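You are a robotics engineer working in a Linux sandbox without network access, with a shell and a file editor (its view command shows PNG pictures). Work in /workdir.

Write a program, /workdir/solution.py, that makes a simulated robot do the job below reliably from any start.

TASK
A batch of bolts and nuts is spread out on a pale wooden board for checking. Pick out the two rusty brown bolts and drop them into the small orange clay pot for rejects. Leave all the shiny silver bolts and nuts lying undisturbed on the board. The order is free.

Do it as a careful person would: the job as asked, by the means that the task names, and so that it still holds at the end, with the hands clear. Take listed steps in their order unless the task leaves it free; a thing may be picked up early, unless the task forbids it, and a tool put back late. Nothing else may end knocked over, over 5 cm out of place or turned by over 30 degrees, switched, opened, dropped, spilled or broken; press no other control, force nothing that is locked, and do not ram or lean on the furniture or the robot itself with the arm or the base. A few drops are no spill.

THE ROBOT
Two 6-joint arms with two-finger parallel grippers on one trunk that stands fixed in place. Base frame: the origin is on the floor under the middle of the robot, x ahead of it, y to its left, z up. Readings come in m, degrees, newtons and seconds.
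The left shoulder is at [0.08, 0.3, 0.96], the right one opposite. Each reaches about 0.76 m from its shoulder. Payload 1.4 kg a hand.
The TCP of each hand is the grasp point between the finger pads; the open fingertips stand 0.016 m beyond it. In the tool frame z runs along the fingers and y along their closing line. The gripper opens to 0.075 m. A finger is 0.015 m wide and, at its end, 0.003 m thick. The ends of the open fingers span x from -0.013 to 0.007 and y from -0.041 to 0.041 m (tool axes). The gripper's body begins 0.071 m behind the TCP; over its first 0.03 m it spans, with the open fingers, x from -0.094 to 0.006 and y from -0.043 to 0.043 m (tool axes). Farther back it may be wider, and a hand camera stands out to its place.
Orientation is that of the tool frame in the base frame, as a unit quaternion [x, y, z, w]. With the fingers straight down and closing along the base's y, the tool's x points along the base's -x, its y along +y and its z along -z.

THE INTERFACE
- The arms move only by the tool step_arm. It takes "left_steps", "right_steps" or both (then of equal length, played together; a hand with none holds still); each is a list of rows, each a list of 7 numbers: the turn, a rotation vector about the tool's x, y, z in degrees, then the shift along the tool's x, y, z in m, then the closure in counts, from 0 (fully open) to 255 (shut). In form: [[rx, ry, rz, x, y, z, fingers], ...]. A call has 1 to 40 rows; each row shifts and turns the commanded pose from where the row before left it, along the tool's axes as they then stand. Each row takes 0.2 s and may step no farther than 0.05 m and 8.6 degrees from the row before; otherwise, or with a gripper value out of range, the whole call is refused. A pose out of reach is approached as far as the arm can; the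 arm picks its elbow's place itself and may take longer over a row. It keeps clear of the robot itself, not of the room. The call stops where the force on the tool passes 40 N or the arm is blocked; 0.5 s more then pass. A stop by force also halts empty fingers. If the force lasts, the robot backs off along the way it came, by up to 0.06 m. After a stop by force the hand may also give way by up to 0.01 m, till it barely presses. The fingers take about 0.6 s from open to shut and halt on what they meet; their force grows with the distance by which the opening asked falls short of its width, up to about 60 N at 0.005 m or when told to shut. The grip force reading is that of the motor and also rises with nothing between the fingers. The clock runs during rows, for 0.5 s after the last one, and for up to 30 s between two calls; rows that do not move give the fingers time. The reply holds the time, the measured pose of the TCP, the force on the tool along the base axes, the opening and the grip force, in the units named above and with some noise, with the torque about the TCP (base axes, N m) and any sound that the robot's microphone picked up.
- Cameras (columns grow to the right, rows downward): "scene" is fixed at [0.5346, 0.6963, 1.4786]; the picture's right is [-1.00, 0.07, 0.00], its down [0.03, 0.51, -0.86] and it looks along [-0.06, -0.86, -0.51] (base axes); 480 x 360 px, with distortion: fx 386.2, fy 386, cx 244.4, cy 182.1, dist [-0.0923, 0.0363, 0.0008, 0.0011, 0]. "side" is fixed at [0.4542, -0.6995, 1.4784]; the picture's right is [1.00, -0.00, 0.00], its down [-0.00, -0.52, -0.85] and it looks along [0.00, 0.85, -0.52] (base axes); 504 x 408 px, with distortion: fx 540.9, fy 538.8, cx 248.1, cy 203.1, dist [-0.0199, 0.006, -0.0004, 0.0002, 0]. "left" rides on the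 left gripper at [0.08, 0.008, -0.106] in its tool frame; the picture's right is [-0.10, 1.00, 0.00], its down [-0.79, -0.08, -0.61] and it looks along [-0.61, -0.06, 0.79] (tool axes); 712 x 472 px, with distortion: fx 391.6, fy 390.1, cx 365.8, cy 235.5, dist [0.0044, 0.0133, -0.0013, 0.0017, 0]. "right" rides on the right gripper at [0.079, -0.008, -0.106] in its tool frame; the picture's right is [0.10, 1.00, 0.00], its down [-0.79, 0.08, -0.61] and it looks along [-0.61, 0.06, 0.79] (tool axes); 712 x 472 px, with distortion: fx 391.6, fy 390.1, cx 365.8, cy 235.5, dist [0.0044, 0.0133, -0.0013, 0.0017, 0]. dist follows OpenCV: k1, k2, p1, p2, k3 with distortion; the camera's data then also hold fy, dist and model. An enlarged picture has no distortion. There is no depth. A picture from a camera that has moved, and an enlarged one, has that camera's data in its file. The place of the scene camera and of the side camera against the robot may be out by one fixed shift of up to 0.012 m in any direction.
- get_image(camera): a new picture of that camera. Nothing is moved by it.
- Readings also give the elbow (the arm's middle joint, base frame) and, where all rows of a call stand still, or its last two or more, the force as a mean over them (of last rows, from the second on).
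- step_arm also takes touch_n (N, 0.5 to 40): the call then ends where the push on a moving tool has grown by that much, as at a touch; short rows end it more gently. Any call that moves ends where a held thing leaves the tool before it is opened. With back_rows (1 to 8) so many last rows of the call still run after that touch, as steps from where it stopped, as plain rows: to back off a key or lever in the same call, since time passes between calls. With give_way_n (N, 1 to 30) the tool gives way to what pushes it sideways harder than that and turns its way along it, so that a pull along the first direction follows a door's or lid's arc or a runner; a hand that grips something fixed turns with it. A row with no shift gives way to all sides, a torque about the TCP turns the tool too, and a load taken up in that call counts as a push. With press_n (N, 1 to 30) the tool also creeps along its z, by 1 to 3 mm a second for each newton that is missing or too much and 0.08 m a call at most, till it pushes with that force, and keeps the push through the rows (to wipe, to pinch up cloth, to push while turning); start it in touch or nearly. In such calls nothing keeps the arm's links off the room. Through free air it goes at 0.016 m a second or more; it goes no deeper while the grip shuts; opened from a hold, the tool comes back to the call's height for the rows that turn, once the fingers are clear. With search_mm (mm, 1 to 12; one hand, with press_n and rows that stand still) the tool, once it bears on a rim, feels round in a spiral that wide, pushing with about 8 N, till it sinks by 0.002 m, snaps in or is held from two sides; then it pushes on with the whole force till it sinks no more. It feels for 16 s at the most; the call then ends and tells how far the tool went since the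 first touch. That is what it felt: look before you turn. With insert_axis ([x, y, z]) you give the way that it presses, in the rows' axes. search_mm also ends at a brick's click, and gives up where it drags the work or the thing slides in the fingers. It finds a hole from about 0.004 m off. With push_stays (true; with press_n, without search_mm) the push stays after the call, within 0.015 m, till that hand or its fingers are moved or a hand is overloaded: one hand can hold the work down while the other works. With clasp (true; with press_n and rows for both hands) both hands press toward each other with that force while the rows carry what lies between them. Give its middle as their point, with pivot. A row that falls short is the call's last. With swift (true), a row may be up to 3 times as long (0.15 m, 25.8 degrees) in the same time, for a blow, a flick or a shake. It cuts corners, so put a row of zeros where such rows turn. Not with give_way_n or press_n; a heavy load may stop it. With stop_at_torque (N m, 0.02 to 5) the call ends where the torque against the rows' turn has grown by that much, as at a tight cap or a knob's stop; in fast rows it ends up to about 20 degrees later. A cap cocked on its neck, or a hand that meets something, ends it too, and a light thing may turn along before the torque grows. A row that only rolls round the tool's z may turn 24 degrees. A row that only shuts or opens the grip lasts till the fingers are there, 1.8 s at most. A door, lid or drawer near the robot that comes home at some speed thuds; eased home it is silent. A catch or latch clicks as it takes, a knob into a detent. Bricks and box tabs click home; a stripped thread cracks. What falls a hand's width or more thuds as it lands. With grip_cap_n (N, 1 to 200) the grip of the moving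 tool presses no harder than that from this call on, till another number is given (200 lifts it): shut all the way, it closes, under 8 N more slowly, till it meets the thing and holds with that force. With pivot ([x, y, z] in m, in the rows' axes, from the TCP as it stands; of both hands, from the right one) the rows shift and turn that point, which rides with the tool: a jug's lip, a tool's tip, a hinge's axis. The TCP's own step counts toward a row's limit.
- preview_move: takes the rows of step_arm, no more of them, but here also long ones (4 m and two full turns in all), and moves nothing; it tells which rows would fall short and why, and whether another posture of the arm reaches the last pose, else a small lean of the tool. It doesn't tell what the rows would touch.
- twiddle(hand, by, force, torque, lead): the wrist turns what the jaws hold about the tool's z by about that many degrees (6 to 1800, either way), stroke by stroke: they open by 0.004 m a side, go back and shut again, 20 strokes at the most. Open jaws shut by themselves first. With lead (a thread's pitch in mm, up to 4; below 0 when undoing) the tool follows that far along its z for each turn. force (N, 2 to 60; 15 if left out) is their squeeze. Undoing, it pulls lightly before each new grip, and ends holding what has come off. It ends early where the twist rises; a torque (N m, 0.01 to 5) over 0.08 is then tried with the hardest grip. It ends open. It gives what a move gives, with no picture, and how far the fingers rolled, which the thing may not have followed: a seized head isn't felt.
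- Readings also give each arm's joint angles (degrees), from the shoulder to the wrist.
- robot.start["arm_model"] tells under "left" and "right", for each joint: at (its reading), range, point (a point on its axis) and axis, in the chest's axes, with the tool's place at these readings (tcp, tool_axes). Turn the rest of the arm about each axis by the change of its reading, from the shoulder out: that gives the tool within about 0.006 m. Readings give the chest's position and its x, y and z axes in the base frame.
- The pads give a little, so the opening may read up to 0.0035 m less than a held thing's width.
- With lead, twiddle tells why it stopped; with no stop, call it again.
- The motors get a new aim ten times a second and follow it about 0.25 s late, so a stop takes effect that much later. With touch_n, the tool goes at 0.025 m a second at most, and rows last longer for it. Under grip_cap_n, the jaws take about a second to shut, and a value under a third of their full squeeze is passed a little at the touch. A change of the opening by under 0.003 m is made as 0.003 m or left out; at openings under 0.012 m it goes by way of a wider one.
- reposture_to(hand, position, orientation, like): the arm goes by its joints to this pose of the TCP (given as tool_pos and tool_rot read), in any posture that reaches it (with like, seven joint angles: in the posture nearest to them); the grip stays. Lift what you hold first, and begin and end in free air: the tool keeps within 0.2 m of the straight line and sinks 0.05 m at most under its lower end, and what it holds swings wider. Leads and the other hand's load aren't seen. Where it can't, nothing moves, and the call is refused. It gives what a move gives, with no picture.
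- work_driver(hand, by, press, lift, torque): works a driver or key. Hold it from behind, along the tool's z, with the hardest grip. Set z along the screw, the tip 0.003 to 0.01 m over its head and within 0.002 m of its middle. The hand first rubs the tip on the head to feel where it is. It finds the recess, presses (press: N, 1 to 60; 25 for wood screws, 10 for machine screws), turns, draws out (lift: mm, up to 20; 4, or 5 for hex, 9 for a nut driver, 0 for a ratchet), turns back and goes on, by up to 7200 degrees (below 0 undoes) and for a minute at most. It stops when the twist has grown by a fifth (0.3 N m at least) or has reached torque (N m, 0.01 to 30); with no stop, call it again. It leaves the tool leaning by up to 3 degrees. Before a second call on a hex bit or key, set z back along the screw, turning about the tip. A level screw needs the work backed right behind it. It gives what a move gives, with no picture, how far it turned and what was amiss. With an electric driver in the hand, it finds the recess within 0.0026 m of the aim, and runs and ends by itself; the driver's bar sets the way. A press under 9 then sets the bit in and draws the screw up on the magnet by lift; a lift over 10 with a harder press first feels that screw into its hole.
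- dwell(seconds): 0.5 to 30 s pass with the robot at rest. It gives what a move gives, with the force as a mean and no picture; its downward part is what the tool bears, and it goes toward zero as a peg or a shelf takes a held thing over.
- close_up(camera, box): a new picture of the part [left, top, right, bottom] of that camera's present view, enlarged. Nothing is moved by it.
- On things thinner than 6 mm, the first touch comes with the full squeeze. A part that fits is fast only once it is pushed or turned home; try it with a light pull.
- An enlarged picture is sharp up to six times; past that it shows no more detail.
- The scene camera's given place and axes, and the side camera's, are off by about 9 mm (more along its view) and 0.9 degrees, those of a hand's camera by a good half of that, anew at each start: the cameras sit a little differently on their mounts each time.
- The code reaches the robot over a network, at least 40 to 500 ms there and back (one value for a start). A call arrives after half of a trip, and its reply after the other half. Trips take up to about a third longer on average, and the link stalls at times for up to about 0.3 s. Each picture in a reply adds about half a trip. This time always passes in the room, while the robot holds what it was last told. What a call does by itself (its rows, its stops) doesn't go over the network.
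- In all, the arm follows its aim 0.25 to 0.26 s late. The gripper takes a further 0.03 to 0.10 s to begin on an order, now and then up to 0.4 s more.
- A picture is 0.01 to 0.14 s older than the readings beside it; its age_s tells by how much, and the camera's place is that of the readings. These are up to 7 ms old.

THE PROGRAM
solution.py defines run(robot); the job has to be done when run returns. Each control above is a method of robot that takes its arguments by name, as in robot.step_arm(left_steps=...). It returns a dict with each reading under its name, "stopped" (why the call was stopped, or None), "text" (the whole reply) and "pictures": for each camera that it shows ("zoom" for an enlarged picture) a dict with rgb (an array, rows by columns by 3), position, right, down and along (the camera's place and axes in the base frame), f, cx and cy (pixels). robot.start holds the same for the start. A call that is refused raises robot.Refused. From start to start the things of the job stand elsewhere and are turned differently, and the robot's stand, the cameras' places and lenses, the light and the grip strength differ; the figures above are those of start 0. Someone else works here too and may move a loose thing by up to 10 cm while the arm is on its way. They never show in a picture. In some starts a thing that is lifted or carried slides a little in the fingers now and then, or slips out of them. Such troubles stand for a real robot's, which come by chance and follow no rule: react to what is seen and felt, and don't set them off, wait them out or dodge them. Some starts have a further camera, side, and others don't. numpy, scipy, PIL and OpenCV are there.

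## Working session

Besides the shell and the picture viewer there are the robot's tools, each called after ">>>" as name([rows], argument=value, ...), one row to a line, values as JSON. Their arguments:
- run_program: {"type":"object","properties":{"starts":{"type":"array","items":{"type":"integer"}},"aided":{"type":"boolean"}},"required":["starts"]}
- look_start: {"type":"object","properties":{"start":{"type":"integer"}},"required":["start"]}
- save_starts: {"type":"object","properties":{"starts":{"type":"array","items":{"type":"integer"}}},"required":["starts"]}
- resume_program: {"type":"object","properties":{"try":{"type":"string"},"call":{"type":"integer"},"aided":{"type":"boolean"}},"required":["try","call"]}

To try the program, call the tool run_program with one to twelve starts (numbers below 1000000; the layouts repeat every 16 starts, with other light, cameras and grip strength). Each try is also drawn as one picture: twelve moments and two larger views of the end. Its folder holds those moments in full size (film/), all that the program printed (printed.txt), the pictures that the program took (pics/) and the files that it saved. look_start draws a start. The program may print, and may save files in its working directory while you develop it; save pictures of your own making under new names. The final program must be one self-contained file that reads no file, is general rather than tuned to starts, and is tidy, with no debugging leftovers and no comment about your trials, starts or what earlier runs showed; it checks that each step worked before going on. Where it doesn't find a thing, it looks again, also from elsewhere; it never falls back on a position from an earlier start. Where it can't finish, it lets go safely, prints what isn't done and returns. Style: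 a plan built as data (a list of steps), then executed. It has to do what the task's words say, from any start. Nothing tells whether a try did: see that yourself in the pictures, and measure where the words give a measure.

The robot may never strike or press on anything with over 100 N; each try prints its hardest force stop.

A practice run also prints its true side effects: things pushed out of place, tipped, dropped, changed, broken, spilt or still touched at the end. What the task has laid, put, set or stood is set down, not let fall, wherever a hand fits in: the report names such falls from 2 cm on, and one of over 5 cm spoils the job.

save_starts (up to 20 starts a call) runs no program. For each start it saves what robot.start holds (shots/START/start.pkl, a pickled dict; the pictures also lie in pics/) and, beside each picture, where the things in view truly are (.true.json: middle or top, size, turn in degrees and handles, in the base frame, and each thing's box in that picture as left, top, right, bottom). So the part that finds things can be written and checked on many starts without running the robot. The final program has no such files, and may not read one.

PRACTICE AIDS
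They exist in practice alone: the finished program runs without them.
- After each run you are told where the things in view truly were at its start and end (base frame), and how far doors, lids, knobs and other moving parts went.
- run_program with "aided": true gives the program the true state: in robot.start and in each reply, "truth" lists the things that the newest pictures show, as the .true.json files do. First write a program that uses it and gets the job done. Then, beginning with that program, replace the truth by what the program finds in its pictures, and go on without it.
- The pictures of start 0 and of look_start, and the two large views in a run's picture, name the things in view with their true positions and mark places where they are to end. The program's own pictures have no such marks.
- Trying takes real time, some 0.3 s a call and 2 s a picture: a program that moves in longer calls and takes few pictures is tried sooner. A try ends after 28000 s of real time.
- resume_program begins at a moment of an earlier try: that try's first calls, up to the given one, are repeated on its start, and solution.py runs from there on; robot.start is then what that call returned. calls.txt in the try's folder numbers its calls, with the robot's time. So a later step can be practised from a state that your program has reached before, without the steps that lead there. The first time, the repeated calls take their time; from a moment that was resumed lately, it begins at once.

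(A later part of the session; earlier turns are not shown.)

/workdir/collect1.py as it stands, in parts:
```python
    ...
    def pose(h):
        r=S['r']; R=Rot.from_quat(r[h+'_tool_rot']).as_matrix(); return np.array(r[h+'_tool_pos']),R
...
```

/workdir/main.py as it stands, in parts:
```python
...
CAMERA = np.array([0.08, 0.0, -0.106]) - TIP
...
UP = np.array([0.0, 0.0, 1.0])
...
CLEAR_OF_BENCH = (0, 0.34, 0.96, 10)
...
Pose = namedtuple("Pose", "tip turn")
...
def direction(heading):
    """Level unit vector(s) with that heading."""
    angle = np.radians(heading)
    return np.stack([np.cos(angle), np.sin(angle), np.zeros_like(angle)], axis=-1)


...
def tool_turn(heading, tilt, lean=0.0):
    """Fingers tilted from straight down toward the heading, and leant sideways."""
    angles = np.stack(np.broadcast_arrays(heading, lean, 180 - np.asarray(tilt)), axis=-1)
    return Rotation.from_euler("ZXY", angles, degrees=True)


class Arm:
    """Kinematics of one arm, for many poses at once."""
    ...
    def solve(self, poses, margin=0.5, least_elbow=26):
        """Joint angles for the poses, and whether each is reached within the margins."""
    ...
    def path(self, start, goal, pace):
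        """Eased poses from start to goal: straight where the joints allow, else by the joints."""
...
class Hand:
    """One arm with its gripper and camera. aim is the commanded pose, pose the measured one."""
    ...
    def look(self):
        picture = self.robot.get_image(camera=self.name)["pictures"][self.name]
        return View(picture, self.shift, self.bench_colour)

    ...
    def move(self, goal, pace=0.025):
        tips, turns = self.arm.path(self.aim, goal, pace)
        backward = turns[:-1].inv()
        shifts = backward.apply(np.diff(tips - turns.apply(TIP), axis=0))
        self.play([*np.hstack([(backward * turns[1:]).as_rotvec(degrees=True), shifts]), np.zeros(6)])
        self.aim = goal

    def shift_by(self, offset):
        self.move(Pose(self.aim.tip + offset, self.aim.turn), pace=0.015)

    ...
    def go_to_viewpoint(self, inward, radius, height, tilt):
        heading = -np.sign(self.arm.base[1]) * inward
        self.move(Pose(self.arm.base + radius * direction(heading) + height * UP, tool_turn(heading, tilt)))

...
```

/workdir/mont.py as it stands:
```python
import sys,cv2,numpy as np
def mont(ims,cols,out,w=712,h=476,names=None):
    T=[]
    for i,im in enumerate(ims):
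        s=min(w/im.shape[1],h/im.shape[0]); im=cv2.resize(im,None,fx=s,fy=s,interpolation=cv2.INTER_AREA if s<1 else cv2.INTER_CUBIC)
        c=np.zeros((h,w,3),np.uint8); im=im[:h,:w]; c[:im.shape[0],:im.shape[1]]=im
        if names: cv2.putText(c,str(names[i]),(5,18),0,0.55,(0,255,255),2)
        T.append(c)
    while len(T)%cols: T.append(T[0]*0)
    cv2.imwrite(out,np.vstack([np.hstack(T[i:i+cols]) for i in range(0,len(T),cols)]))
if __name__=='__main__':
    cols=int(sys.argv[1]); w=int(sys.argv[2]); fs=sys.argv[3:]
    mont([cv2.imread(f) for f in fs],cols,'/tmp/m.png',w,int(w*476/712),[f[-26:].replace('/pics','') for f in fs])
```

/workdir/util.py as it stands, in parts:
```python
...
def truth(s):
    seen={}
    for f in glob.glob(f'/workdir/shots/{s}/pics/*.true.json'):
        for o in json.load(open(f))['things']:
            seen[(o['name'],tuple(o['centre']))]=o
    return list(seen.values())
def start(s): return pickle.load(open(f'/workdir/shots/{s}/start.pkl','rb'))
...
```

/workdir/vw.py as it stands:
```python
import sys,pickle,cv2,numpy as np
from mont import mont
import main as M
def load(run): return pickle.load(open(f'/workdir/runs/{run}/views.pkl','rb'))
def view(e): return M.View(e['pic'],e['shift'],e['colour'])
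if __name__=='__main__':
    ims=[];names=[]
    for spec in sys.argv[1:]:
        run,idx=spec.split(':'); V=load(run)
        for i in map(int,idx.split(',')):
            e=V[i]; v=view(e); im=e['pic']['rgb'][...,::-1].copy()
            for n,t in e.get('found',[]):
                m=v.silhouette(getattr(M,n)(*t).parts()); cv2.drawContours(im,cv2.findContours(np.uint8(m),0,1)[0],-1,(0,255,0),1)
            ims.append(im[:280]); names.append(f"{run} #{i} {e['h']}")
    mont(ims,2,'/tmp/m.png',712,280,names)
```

```bash
cd /workdir && cat > /tmp/reach.py <<'E'
import sys; sys.path.insert(0,'/workdir')
import main as M, numpy as np, util
st=util.start(5)
arm=M.Arm(st['arm_model']['left'],np.array(st['chest position']),np.array(st['chest axes']))
print(arm.ranges, arm.points, arm.home)
for z in (0.975,0.99,1.01,1.03):
  for tilt in (50,60,66,74,80,86,90,96):
    r=np.arange(0.55,0.9,0.004); h=-44
    tips=arm.base+np.outer(r,M.direction(h))+z*M.UP
    turns=M.tool_turn(np.full(len(r),h),tilt)
    out=[]
    for mg,el in ((7,38),(4,32),(0.5,26),(0.5,15),(0.5,5)):
        a,ok=arm.solve(M.Pose(tips,turns),mg,el)
        out.append((round(r[ok].min(),3),round(r[ok].max(),3),np.degrees(a[ok][-1]).round()[1:4].tolist()) if ok.any() else None)
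    print(z,tilt,out[0],out[2],out[3])
E
python3 /tmp/reach.py; cut -c1-200 runs/008_start3/log.txt | grep -n -B14 -A14 SETBACK
```

```text
[[-148.  173.]
 [ -88.  118.]
 [   2.  175.]
 [ -88.   88.]
 [   2.  178.]
 [-118.  118.]] [[0.06   0.2999 0.9192]
 [0.08   0.3    0.9601]
 [0.1977 0.3006 1.1964]
 [0.4407 0.3018 1.1286]
 [0.4796 0.302  1.0543]
 [0.4398 0.302  1.0193]] [-0.00506145  0.46216319  1.62088728  1.06622164  1.57550872 -0.00436332]
0.975 50 (np.float64(0.55), np.float64(0.638), [52.0, 39.0, 39.0]) (np.float64(0.55), np.float64(0.646), [56.0, 31.0, 43.0]) (np.float64(0.55), np.float64(0.65), [60.0, 24.0, 46.0])
0.975 60 (np.float64(0.55), np.float64(0.686), [56.0, 38.0, 25.0]) (np.float64(0.55), np.float64(0.694), [62.0, 28.0, 30.0]) (np.float64(0.55), np.float64(0.698), [67.0, 18.0, 35.0])
0.975 66 (np.float64(0.55), np.float64(0.71), [59.0, 39.0, 16.0]) (np.float64(0.55), np.float64(0.718), [64.0, 29.0, 21.0]) (np.float64(0.55), np.float64(0.722), [68.0, 21.0, 25.0])
0.975 74 (np.float64(0.55), np.float64(0.738), [62.0, 39.0, 5.0]) (np.float64(0.55), np.float64(0.746), [67.0, 30.0, 9.0]) (np.float64(0.55), np.float64(0.75), [71.0, 22.0, 13.0])
0.975 80 (np.float64(0.55), np.float64(0.754), [64.0, 41.0, -5.0]) (np.float64(0.55), np.float64(0.762), [69.0, 32.0, -1.0]) (np.float64(0.55), np.float64(0.766), [72.0, 25.0, 3.0])
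0.975 86 (np.float64(0.55), np.float64(0.77), [69.0, 38.0, -13.0]) (np.float64(0.55), np.float64(0.778), [74.0, 28.0, -8.0]) (np.float64(0.55), np.float64(0.778), [74.0, 28.0, -8.0])
0.975 90 (np.float64(0.55), np.float64(0.774), [69.0, 41.0, -20.0]) (np.float64(0.55), np.float64(0.782), [74.0, 32.0, -16.0]) (np.float64(0.55), np.float64(0.786), [77.0, 25.0, -12.0])
0.975 96 (np.float64(0.55), np.float64(0.782), [73.0, 40.0, -29.0]) (np.float64(0.55), np.float64(0.79), [78.0, 30.0, -24.0]) (np.float64(0.55), np.float64(0.794), [82.0, 21.0, -19.0])
0.99 50 (np.float64(0.55), np.float64(0.63), [50.0, 40.0, 41.0]) (np.float64(0.55), np.float64(0.638), [54.0, 31.0, 44.0]) (np.float64(0.55), np.float64(0.642), [57.0, 25.0, 47.0])
0.99 60 (np.float64(0.55), np.float64(0.678), [54.0, 40.0, 27.0]) (np.float64(0.55), np.float64(0.686), [58.0, 31.0, 31.0]) (np.float64(0.55), np.float64(0.69), [62.0, 24.0, 34.0])
0.99 66 (np.float64(0.55), np.float64(0.702), [56.0, 41.0, 17.0]) (np.float64(0.55), np.float64(0.714), [63.0, 27.0, 24.0]) (np.float64(0.55), np.float64(0.714), [63.0, 27.0, 24.0])
0.99 74 (np.float64(0.55), np.float64(0.734), [61.0, 39.0, 6.0]) (np.float64(0.55), np.float64(0.742), [65.0, 29.0, 11.0]) (np.float64(0.55), np.float64(0.746), [70.0, 21.0, 15.0])
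0.99 80 (np.float64(0.55), np.float64(0.75), [62.0, 41.0, -3.0]) (np.float64(0.55), np.float64(0.758), [67.0, 32.0, 1.0]) (np.float64(0.55), np.float64(0.762), [70.0, 26.0, 4.0])
0.99 86 (np.float64(0.55), np.float64(0.766), [66.0, 39.0, -12.0]) (np.float64(0.55), np.float64(0.774), [71.0, 30.0, -7.0]) (np.float64(0.55), np.float64(0.778), [75.0, 21.0, -3.0])
0.99 90 (np.float64(0.55), np.float64(0.774), [69.0, 39.0, -17.0]) (np.float64(0.55), np.float64(0.782), [74.0, 29.0, -12.0]) (np.float64(0.55), np.float64(0.786), [79.0, 18.0, -7.0])
0.99 96 (np.float64(0.55), np.float64(0.782), [72.0, 38.0, -26.0]) (np.float64(0.55), np.float64(0.79), [77.0, 28.0, -21.0]) (np.float64(0.55), np.float64(0.79), [77.0, 28.0, -21.0])
1.01 50 (np.float64(0.55), np.float64(0.618), [47.0, 41.0, 43.0]) (np.float64(0.55), np.float64(0.63), [54.0, 27.0, 49.0]) (np.float64(0.55), np.float64(0.634), [59.0, 17.0, 54.0])
1.01 60 (np.float64(0.55), np.float64(0.67), [52.0, 39.0, 30.0]) (np.float64(0.55), np.float64(0.678), [57.0, 29.0, 34.0]) (np.float64(0.55), np.float64(0.682), [61.0, 22.0, 38.0])
1.01 66 (np.float64(0.55), np.float64(0.694), [53.0, 41.0, 20.0]) (np.float64(0.55), np.float64(0.706), [60.0, 27.0, 26.0]) (np.float64(0.55), np.float64(0.706), [60.0, 27.0, 26.0])
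1.01 74 (np.float64(0.55), np.float64(0.726), [57.0, 40.0, 8.0]) (np.float64(0.55), np.float64(0.734), [62.0, 32.0, 12.0]) (np.float64(0.55), np.float64(0.738), [65.0, 25.0, 16.0])
1.01 80 (np.float64(0.55), np.float64(0.746), [61.0, 40.0, -0.0]) (np.float64(0.55), np.float64(0.754), [66.0, 30.0, 4.0]) (np.float64(0.55), np.float64(0.758), [69.0, 23.0, 8.0])
1.01 86 (np.float64(0.55), np.float64(0.762), [64.0, 39.0, -9.0]) (np.float64(0.55), np.float64(0.77), [69.0, 29.0, -4.0]) (np.float64(0.55), np.float64(0.774), [73.0, 21.0, -0.0])
1.01 90 (np.float64(0.55), np.float64(0.77), [66.0, 39.0, -15.0]) (np.float64(0.55), np.float64(0.778), [71.0, 29.0, -10.0]) (np.float64(0.55), np.float64(0.782), [76.0, 20.0, -6.0])
1.01 96 (np.float64(0.55), np.float64(0.778), [69.0, 40.0, -25.0]) (np.float64(0.55), np.float64(0.786), [74.0, 30.0, -20.0]) (np.float64(0.55), np.float64(0.79), [78.0, 22.0, -16.0])
1.03 50 (np.float64(0.55), np.float64(0.606), [44.0, 40.0, 46.0]) (np.float64(0.55), np.float64(0.618), [51.0, 28.0, 51.0]) (np.float64(0.55), np.float64(0.622), [56.0, 18.0, 56.0])
1.03 60 (np.float64(0.55), np.float64(0.658), [48.0, 40.0, 31.0]) (np.float64(0.55), np.float64(0.67), [56.0, 26.0, 38.0]) (np.float64(0.55), np.float64(0.67), [56.0, 26.0, 38.0])
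1.03 66 (np.float64(0.55), np.float64(0.686), [51.0, 40.0, 23.0]) (np.float64(0.55), np.float64(0.694), [56.0, 32.0, 27.0]) (np.float64(0.55), np.float64(0.698), [59.0, 25.0, 30.0])
1.03 74 (np.float64(0.55), np.float64(0.718), [55.0, 41.0, 11.0]) (np.float64(0.55), np.float64(0.73), [62.0, 26.0, 17.0]) (np.float64(0.55), np.float64(0.73), [62.0, 26.0, 17.0])
1.03 80 (np.float64(0.55), np.float64(0.738), [58.0, 41.0, 1.0]) (np.float64(0.55), np.float64(0.75), [65.0, 27.0, 8.0]) (np.float64(0.55), np.float64(0.75), [65.0, 27.0, 8.0])
1.03 86 (np.float64(0.55), np.float64(0.754), [60.0, 42.0, -8.0]) (np.float64(0.55), np.float64(0.766), [68.0, 27.0, -1.0]) (np.float64(0.55), np.float64(0.766), [68.0, 27.0, -1.0])
1.03 90 (np.float64(0.55), np.float64(0.766), [64.0, 39.0, -13.0]) (np.float64(0.55), np.float64(0.774), [69.0, 29.0, -8.0]) (np.float64(0.55), np.float64(0.778), [74.0, 19.0, -3.0])
1.03 96 (np.float64(0.55), np.float64(0.774), [66.0, 40.0, -23.0]) (np.float64(0.55), np.float64(0.782), [71.0, 31.0, -18.0]) (np.float64(0.55), np.float64(0.786), [75.0, 24.0, -15.0])
90-    move l t69.5 goal [590.5, 100.8, 992.9] tilt 38 err [-0.1, 3.1, 3.7] w 0.0747 F [-6.9, 2.9, -3.2] q [38.2, 57.9]  
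91-    look #14 left
92-      find_pot  Pot[686.7, -93.8, 955.8] lean -0.3 -0.1
93-      find_bolts  Bolt[646.8, 71.4, 906.4] yaw-1.0 dr5.0 roll1 L62
94-      choose_grasp left Grasp[683.3, 70.7, 896.5] heading=-1.04 tilt=56 opening=0.025 cost=4.08
95-STEP hover []
96-    move l t73.9 goal [676.3, 70.8, 941.5] tilt 56 err [-0.9, 2.4, 4.0] w 0.0252 F [-9.5, 4.6, -2.1] q [47.9, 25.9]  
97-    look #15 left
98-      follow_bolt  Bolt[651.6, 73.7, 907.1] yaw-1.4 dr5.6 roll1 L62
99-STEP line_up [0.024, (0.004, 0.002, 0.004)]
100-    move l t76.0 goal [687.8, 70.5, 919.7] tilt 59 err [1.2, -0.4, 11.7] w 0.0252 F [0.3, -1.0, 1.9] q [54.4, 14.9]  
101-    move l t77.3 goal [687.1, 73.0, 910.5] tilt 59 err [0.3, -1.1, 7.4] w 0.0252 F [0.3, -0.5, 0.7] q [57.4, 12.3]  
102-    look #16 left
103-      follow_bolt  None
104:SETBACK the bolt is not where it was
105-    move l t80.0 goal [654.0, 85.0, 998.4] tilt 59 err [1.7, -0.6, -13.7] w 0.0252 F [0.1, -0.4, -2.4] q [58.3, 22.9]  
106-    move l t83.2 goal [431.8, 221.0, 1080.0] tilt 28 err [2.5, -1.9, -4.9] w 0.0747 F [1.7, -0.9, 0.2] q [64.7, 74.4]  
107-    look #17 left
108-      find_pot  Pot[682.7, -95.1, 953.3] lean -1.6 -0.6
109-      find_bolts  Bolt[636.4, 72.3, 907.3] yaw-0.7 dr5.6 roll0 L61
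110-    move r t86.9 goal [431.8, -221.0, 1080.0] tilt 28 err [-1.8, -1.3, 1.3] w 0.0751 F [-2.6, -1.4, -1.4] q [65.1, 74.6]  
111-    look #18 right
112-      find_pot  Pot[699.1, -100.7, 953.9] lean -2.4 0.5
113-      find_bolts  Bolt[674.8, 77.2, 885.1] yaw-3.7 dr3.4 roll0 L65
114-      choose_grasp left Grasp[669.7, 71.9, 897.4] heading=-0.693 tilt=52 opening=0.025 cost=2.84
115-      choose_grasp left Grasp[711.2, 74.8, 875.2] heading=-13.7 tilt=56 opening=0.0275 cost=5.51
116-      choose_grasp right None
117-      choose_grasp right None
118-STEP go_to_viewpoint [-30, 0.38, 1.08, 28]
```

```bash
cd /workdir && python3 vw.py 008_start3:15,16,20,21,22 008_start5:10
```

```text
(no output)
```

View /tmp/m.png

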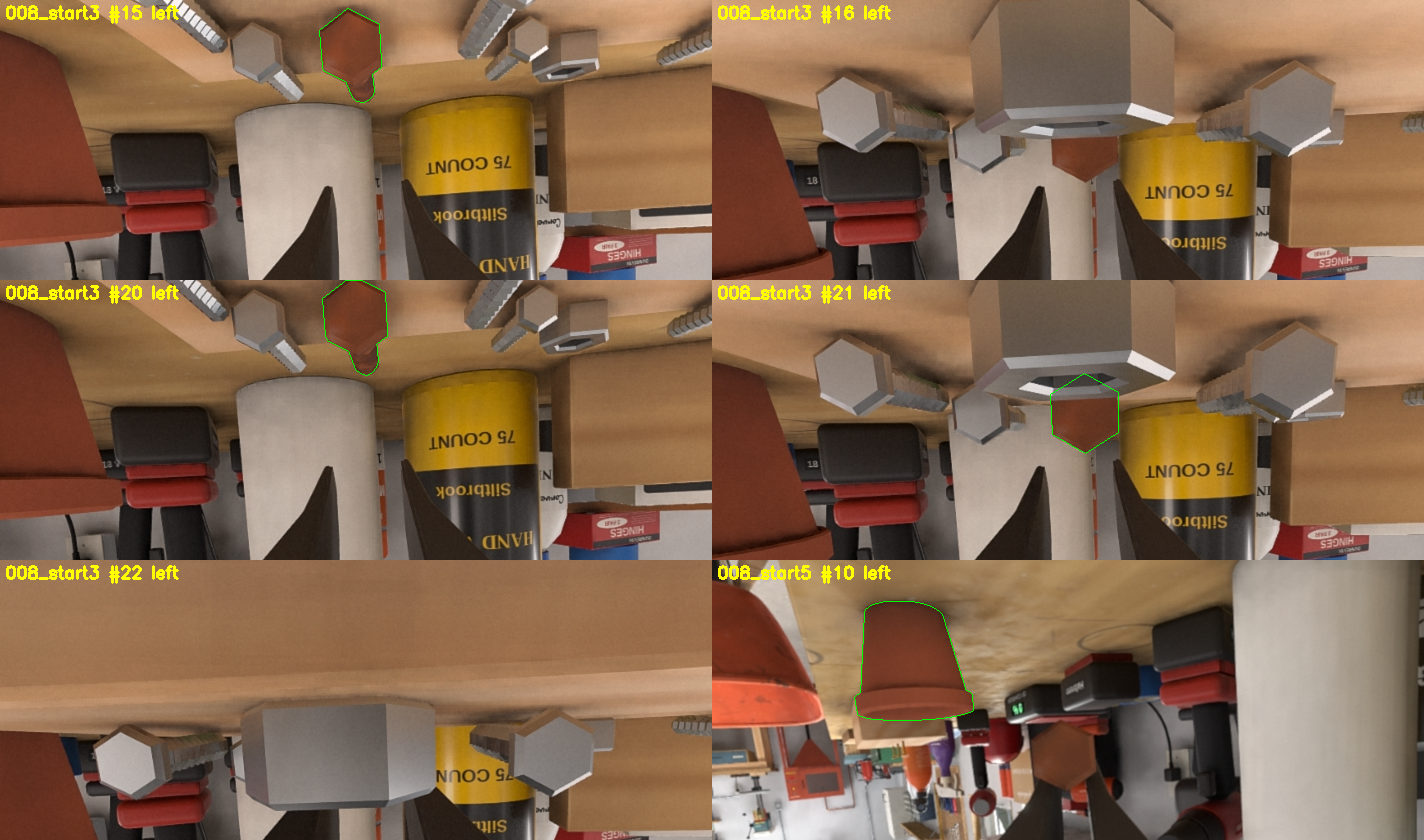

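```bash
cd /workdir && for s in 14 2 3 4 6 7 8; do echo "== $s"; grep -A8 "STEP hold_over_pot" runs/008_start$s/log.txt | grep -B1 -A1 "look" | cut -c1-120; done; grep -A3 "STEP inspect" runs/008_start14/log.txt | cut -c1-150;  grep -A6 "STEP inspect" runs/008_start14/log.txt | grep choose
```

```text
== 14
    move r t56.7 goal [569.2, -305.5, 994.1] tilt 74 err [-1.7, -0.2, -0.9] w 0.0099 F [0.5, -1.0, 2.3] q [122.4, -21.4]
    look #11 right
      find_pot  Pot[550.8, -304.8, 962.5] lean -4.5 -2.6
--
    move r t109.7 goal [567.5, -305.8, 992.3] tilt 73 err [-2.3, 0.5, -0.5] w 0.0099 F [0.0, 0.4, 1.8] q [122.3, -20.3] 
    look #19 right
      find_pot  Pot[551.1, -304.2, 962.2] lean -4.5 -2.5
== 2
    move r t40.8 goal [597.5, -437.4, 987.9] tilt 74 err [-2.5, 2.5, 0.0] w 0.0099 F [-0.7, 1.0, 1.9] q [112.5, -21.4]  
    look #11 right
      find_pot  Pot[586.9, -426.8, 963.3] lean 3.6 -1.5
--
    move r t79.9 goal [595.6, -437.1, 990.6] tilt 74 err [-2.2, 2.3, 1.1] w 0.0099 F [0.5, 0.5, 2.0] q [111.8, -19.4]  
    look #19 right
      find_pot  Pot[584.3, -426.9, 964.4] lean 2.9 -6.7
== 3
    move l t49.9 goal [702.0, -99.3, 1013.6] tilt 84 err [-0.3, 2.8, -1.8] w 0.0096 F [-0.9, 1.1, 0.4] q [39.1, -4.7]  
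    look #11 left
      find_pot  Pot[694.5, -91.6, 962.5] lean 1.1 -0.6
--
    move l t58.0 goal [431.8, 221.0, 1080.0] tilt 28 err [0.0, 0.4, -5.3] w 0.0747 F [-0.9, 0.1, -2.9] q [65.2, 74.6]  
    look #12 left
--
--
    move l t119.8 goal [703.4, -99.7, 1007.3] tilt 83 err [-0.9, 2.9, -0.1] w 0.01 F [2.2, -1.8, 0.3] q [37.4, -3.0]  
    look #24 left
      find_pot  Pot[694.7, -90.6, 961.6] lean 1.8 0.3
== 4
    move r t46.1 goal [632.5, -413.3, 981.7] tilt 74 err [-3.2, 2.2, -2.9] w 0.0097 F [-3.5, 1.5, 1.3] q [105.9, -21.0] 
    look #11 right
      find_pot  Pot[621.4, -407.3, 960.1] lean 3.0 1.5
--
    move r t89.0 goal [631.1, -413.1, 981.2] tilt 74 err [-1.8, 1.7, -0.4] w 0.0097 F [0.4, 0.7, 1.8] q [105.4, -20.3]  
    look #19 right
      find_pot  Pot[621.4, -407.2, 960.0] lean 3.2 2.2
== 6
    move l t41.1 goal [603.1, -100.3, 972.3] tilt 68 err [-2.2, 3.0, 4.4] w 0.0098 F [0.7, 1.4, 0.8] q [65.9, 3.0]  
    look #11 left
      find_pot  Pot[594.8, -87.1, 953.8] lean 0.1 0.4
--
    move l t78.2 goal [605.1, -101.2, 974.3] tilt 80 err [-1.7, 2.2, -0.5] w 0.0098 F [-0.3, 0.7, 1.5] q [81.6, -21.6]  
    look #19 left
      find_pot  Pot[596.7, -88.7, 957.9] lean 0.3 0.1
== 7
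    move r t46.1 goal [606.1, -287.2, 975.8] tilt 73 err [-3.6, 2.5, -2.1] w 0.0097 F [-1.6, 0.3, 0.8] q [115.8, -23.6] 
    look #11 right
      find_pot  Pot[597.0, -282.8, 946.3] lean 0.4 6.3
--
    move r t88.9 goal [604.3, -289.3, 975.6] tilt 73 err [-2.8, 3.2, -0.7] w 0.0095 F [0.4, 0.4, 1.2] q [116.3, -23.9]  
    look #19 right
      find_pot  Pot[595.5, -283.6, 946.8] lean 0.6 5.8
== 8
    move l t46.0 goal [578.5, -232.0, 1024.2] tilt 80 err [0.9, 2.6, -4.2] w 0.0099 F [-5.1, 5.7, -2.3] q [39.5, 1.5]  
    look #11 left
      find_pot  Pot[567.7, -214.2, 978.4] lean 1.0 -0.7
--
    move l t88.7 goal [577.2, -228.9, 1026.2] tilt 78 err [1.8, 2.7, -8.6] w 0.01 F [2.7, -3.6, 0.6] q [31.8, 9.8]  
    look #19 left
      find_pot  Pot[568.0, -214.1, 981.2] lean -3.8 -4.9
STEP inspect_bolt []
    move r t27.7 goal [552.5, -22.8, 979.9] tilt 38 err [-1.7, -4.7, 3.1] w 0.0751 F [-7.4, -3.3, -1.7] q [46.5, 52.9]  
    look #6 right
      find_pot  None
--
STEP inspect_bolt []
    move r t79.1 goal [528.6, 55.0, 971.7] tilt 40 err [4.2, -3.2, 5.1] w 0.0748 F [1.2, 0.3, 1.8] q [38.9, 51.8]  
    look #14 right
      find_pot  None
      choose_grasp right Grasp[639.2, 14.2, 898.6] heading=3.1 tilt=56 opening=0.025 cost=4.08
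      choose_grasp right Grasp[615.1, 96.2, 899.3] heading=23.1 tilt=56 opening=0.03 cost=6.94
```

```bash
cd /workdir && python3 vw.py 008_start3:11,24 008_start8:11,19 008_start14:11,16,17,18
```

```text
(no output)
```

View /tmp/m.png

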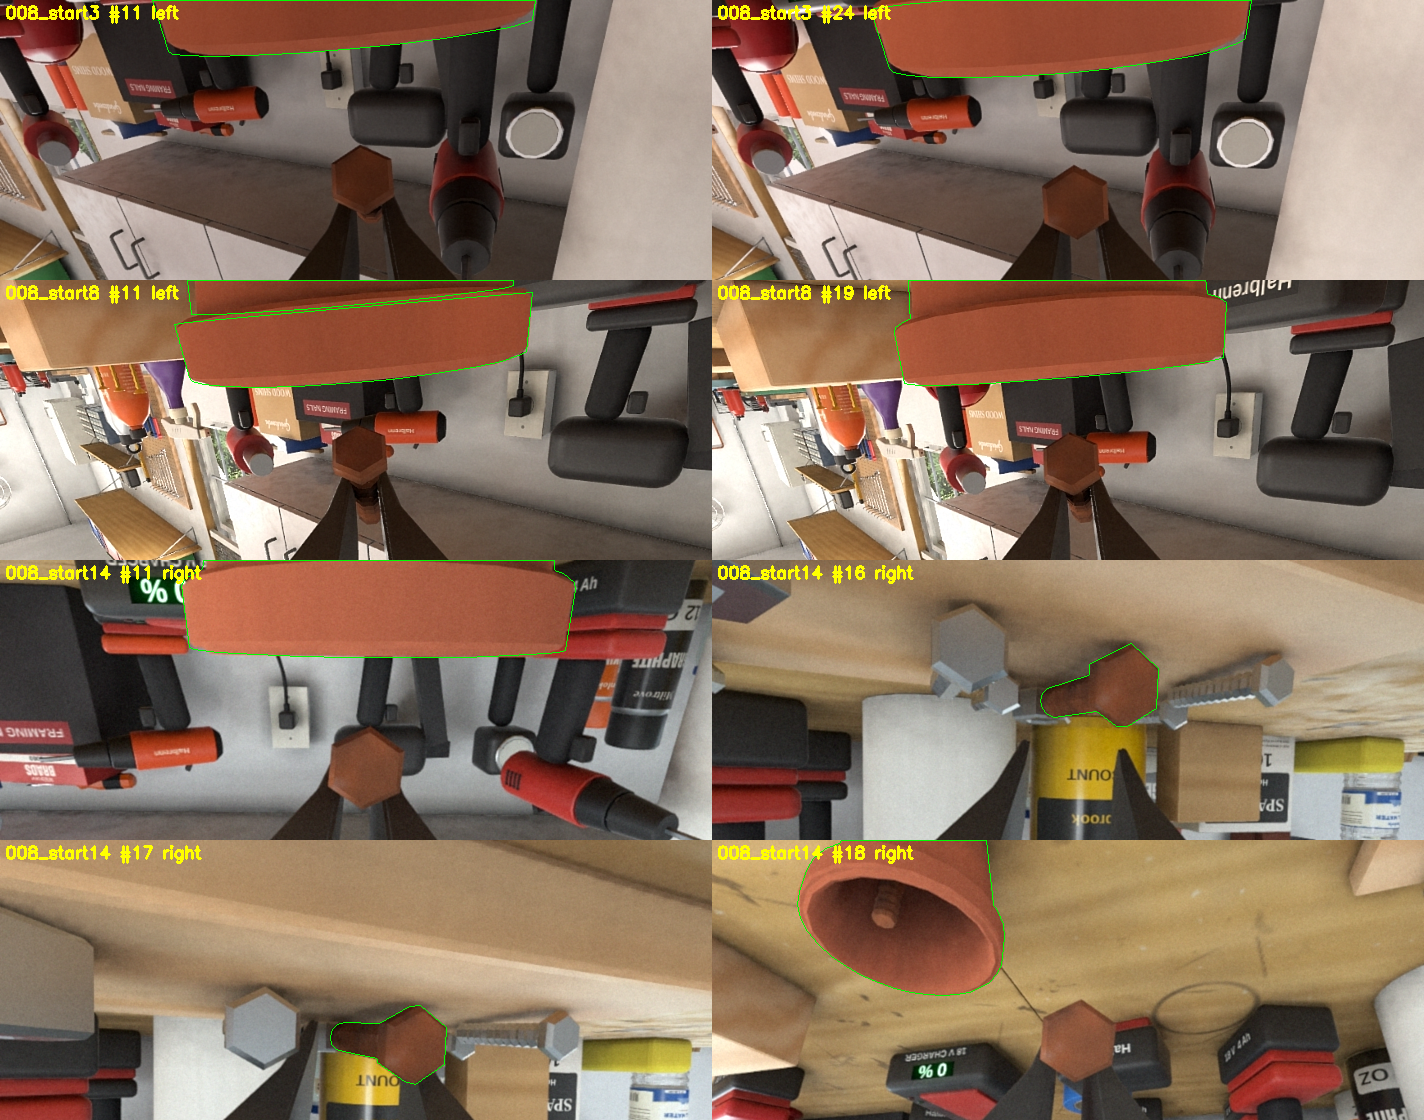

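```bash
cd /workdir && ls shots/1/pics && python3 -c "
import util
for o in util.truth(1): print(o['name'],o['centre'],o.get('size'))
" | grep -v -i -E "bolt|nut" | cut -c1-120
```

```text
000_left.json
000_left.png
000_left.true.json
000_right.json
000_right.png
000_right.true.json
000_scene.json
000_scene.png
000_scene.true.json
000_side.json
000_side.png
000_side.true.json
clay pot [0.56, -0.275, 0.921] [0.09, 0.09, 0.082]
sign board [0.59, -0.04, 0.889] [0.22, 0.12, 0.018]
wood block [0.775, 0.2, 0.925] [0.09, 0.04, 0.09]
yellow sponge [0.8, 0.425, 0.9] None
deck screw [0.6, -0.67, 0.981] None
battery pack [0.83, -0.35, 0.911] [0.076, 0.116, 0.062]
```

View /workdir/shots/1/pics/000_scene.png

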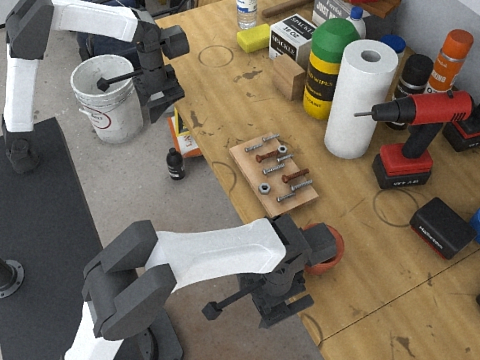

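```bash
cd /workdir && cp main.py main_008.py && cat main.py > solution.py && cat >> solution.py <<'E'

def run(robot):
    F=open("log.txt","w",buffering=1)
    h=Hand(robot,"left")
    h.go_to_viewpoint(*CLEAR_OF_BENCH)
    h.opening=0.025
    for x,tilt,z0 in ((0.60,40,0.925),(0.67,68,0.975),(0.655,56,0.94)):
        h.move(Pose(np.array([x,0.3,0.98]),tool_turn(0,tilt)))
        h.move(Pose(np.array([x,0.3,z0]),tool_turn(0,tilt)))
        un=0
        for i in range(24):
            z=h.pose.tip[2]
            try: h.shift_by(-0.005*UP)
            except Setback as e: print(e,file=F); break
            cam=h.pose.tip+h.pose.turn.apply(CAMERA)
            t=np.degrees(np.arccos(-h.pose.turn.apply([0,0,1])[2]))
            print(tilt,"aim %.1f tip %.1f cam x %.1f z %.1f tilt %.1f"%(h.aim.tip[2]*1e3,h.pose.tip[2]*1e3,cam[0]*1e3,cam[2]*1e3,t),file=F)
            if h.pose.tip[2]-h.aim.tip[2]>0.026: break
        h.look()
        h.move(Pose(np.array([x,0.3,0.98]),tool_turn(0,tilt)))
E
```

```text
(no output)
```

>>> run_program(starts=[1])

```text
start 1: the program ran to its end; ended at 68 s after 62 calls; force stops 0; side effects: none; picture: runs/009_start1/film.png
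truly, at the start (base frame, m): scrap bolt middle [0.6, 0.0, 0.906], turned 0.0 degrees; clay pot middle [0.56, -0.275, 0.921], turned 94.0 degrees; scrap bolt middle [0.63, -0.08, 0.906], turned 0.0 degrees; hex bolt middle [0.594, -0.04, 0.905], turned 0.0 degrees; hex bolt middle [0.583, 0.04, 0.904], turned 0.0 degrees; hex bolt middle [0.627, -0.11, 0.905], turned -1.0 degrees; hex bolt middle [0.635, -0.023, 0.903], turned 0.0 degrees; hex bolt middle [0.636, 0.049, 0.903], turned 0.0 degrees; hex bolt middle [0.58, -0.121, 0.904], turned -3.0 degrees; hex nut middle [0.64, 0.0, 0.904], turned 0.0 degrees; hex nut middle [0.547, -0.08, 0.905], turned 0.0 degrees; sign board middle [0.59, -0.04, 0.889], turned 90.0 degrees; wood block middle [0.775, 0.2, 0.925], turned -85.0 degrees; yellow sponge middle [0.8, 0.425, 0.9]; deck screw middle [0.6, -0.67, 0.981], slid to 0.0 (shut 0.0, open 0.027); battery pack middle [0.83, -0.35, 0.911], turned 8.0 degrees
truly, at the end (base frame, m): scrap bolt middle [0.6, 0.0, 0.906], turned 0.0 degrees; clay pot middle [0.56, -0.275, 0.921], turned 94.0 degrees; scrap bolt middle [0.63, -0.08, 0.906], turned 0.0 degrees; hex bolt middle [0.594, -0.04, 0.905], turned 0.0 degrees; hex bolt middle [0.583, 0.04, 0.904], turned 0.0 degrees; hex bolt middle [0.627, -0.11, 0.905], turned -1.0 degrees; hex bolt middle [0.635, -0.023, 0.903], turned 0.0 degrees; hex bolt middle [0.636, 0.049, 0.903], turned 0.0 degrees; hex bolt middle [0.58, -0.121, 0.904], turned -3.0 degrees; hex nut middle [0.64, 0.0, 0.904], turned 0.0 degrees; hex nut middle [0.547, -0.08, 0.905], turned 0.0 degrees; wood block middle [0.775, 0.2, 0.925], turned -85.0 degrees; yellow sponge middle [0.8, 0.425, 0.9]; spackle box middle [0.86, 0.3, 0.935],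 turned -80.0 degrees; wipes tub middle [0.83, 0.1, 0.975], turned -80.0 degrees; water bottle middle [0.82, 0.53, 0.986], turned -90.0 degrees
truly, parts that move: deck screw slides from 0 (shut) to 27 (open) mm: 0 at the start, 0 to 0 on the way, 0 at the end
```

```bash
cd /workdir && cat runs/009_start1/log.txt
```

```text
40 aim 920.0 tip 928.7 cam x 464.5 z 973.2 tilt 40.6
40 aim 915.0 tip 923.0 cam x 465.4 z 967.8 tilt 40.5
40 aim 910.0 tip 917.5 cam x 464.9 z 962.0 tilt 40.6
40 aim 905.0 tip 913.4 cam x 464.8 z 958.2 tilt 40.5
40 aim 900.0 tip 908.3 cam x 465.3 z 952.8 tilt 40.6
40 aim 895.0 tip 902.2 cam x 464.9 z 947.0 tilt 40.5
40 aim 890.0 tip 898.0 cam x 465.1 z 942.5 tilt 40.6
40 aim 885.0 tip 893.1 cam x 464.9 z 937.9 tilt 40.5
40 aim 880.0 tip 889.3 cam x 465.1 z 933.8 tilt 40.6
40 aim 875.0 tip 883.9 cam x 465.7 z 928.7 tilt 40.5
40 aim 870.0 tip 881.2 cam x 466.3 z 925.4 tilt 40.7
40 aim 865.0 tip 881.0 cam x 466.3 z 924.8 tilt 40.9
40 aim 860.0 tip 880.7 cam x 466.1 z 924.0 tilt 41.1
40 aim 855.0 tip 880.1 cam x 466.4 z 922.5 tilt 41.5
40 aim 850.0 tip 879.8 cam x 466.4 z 922.2 tilt 41.5
68 aim 970.0 tip 979.1 cam x 530.4 z 954.6 tilt 68.7
68 aim 965.0 tip 973.8 cam x 529.6 z 949.6 tilt 68.5
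68 aim 960.0 tip 968.8 cam x 530.4 z 944.6 tilt 68.5
68 aim 955.0 tip 963.3 cam x 530.3 z 939.1 tilt 68.5
68 aim 950.0 tip 959.3 cam x 531.0 z 935.1 tilt 68.5
68 aim 945.0 tip 954.1 cam x 529.8 z 929.9 tilt 68.5
68 aim 940.0 tip 948.6 cam x 530.2 z 924.4 tilt 68.5
68 aim 935.0 tip 944.3 cam x 530.6 z 919.8 tilt 68.7
68 aim 930.0 tip 940.1 cam x 531.1 z 915.6 tilt 68.7
68 aim 925.0 tip 934.0 cam x 529.6 z 909.8 tilt 68.5
68 aim 920.0 tip 928.5 cam x 530.0 z 904.3 tilt 68.5
68 aim 915.0 tip 924.4 cam x 530.4 z 900.2 tilt 68.5
68 aim 910.0 tip 919.4 cam x 531.2 z 894.9 tilt 68.7
68 aim 905.0 tip 920.4 cam x 532.4 z 895.1 tilt 69.0
68 aim 900.0 tip 920.2 cam x 532.5 z 894.9 tilt 69.0
68 aim 895.0 tip 919.8 cam x 532.5 z 894.3 tilt 69.1
68 aim 890.0 tip 919.7 cam x 532.5 z 894.2 tilt 69.1
56 aim 935.0 tip 944.7 cam x 515.1 z 949.8 tilt 56.7
56 aim 930.0 tip 939.0 cam x 515.1 z 944.1 tilt 56.7
56 aim 925.0 tip 933.9 cam x 514.9 z 939.2 tilt 56.6
56 aim 920.0 tip 929.1 cam x 514.6 z 934.2 tilt 56.7
56 aim 915.0 tip 923.7 cam x 514.7 z 929.0 tilt 56.6
56 aim 910.0 tip 919.8 cam x 514.9 z 924.7 tilt 56.8
56 aim 905.0 tip 913.8 cam x 513.6 z 919.2 tilt 56.6
56 aim 900.0 tip 909.9 cam x 513.8 z 915.0 tilt 56.7
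56 aim 895.0 tip 904.5 cam x 515.2 z 909.9 tilt 56.6
56 aim 890.0 tip 900.6 cam x 515.1 z 905.5 tilt 56.8
56 aim 885.0 tip 895.3 cam x 515.1 z 900.4 tilt 56.7
56 aim 880.0 tip 890.1 cam x 514.3 z 895.2 tilt 56.7
56 aim 875.0 tip 885.9 cam x 514.8 z 891.0 tilt 56.7
56 aim 870.0 tip 884.2 cam x 515.3 z 889.1 tilt 56.8
56 aim 865.0 tip 884.1 cam x 515.3 z 889.0 tilt 56.8
56 aim 860.0 tip 884.1 cam x 515.3 z 888.8 tilt 56.9
56 aim 855.0 tip 884.0 cam x 515.3 z 888.7 tilt 56.9
```

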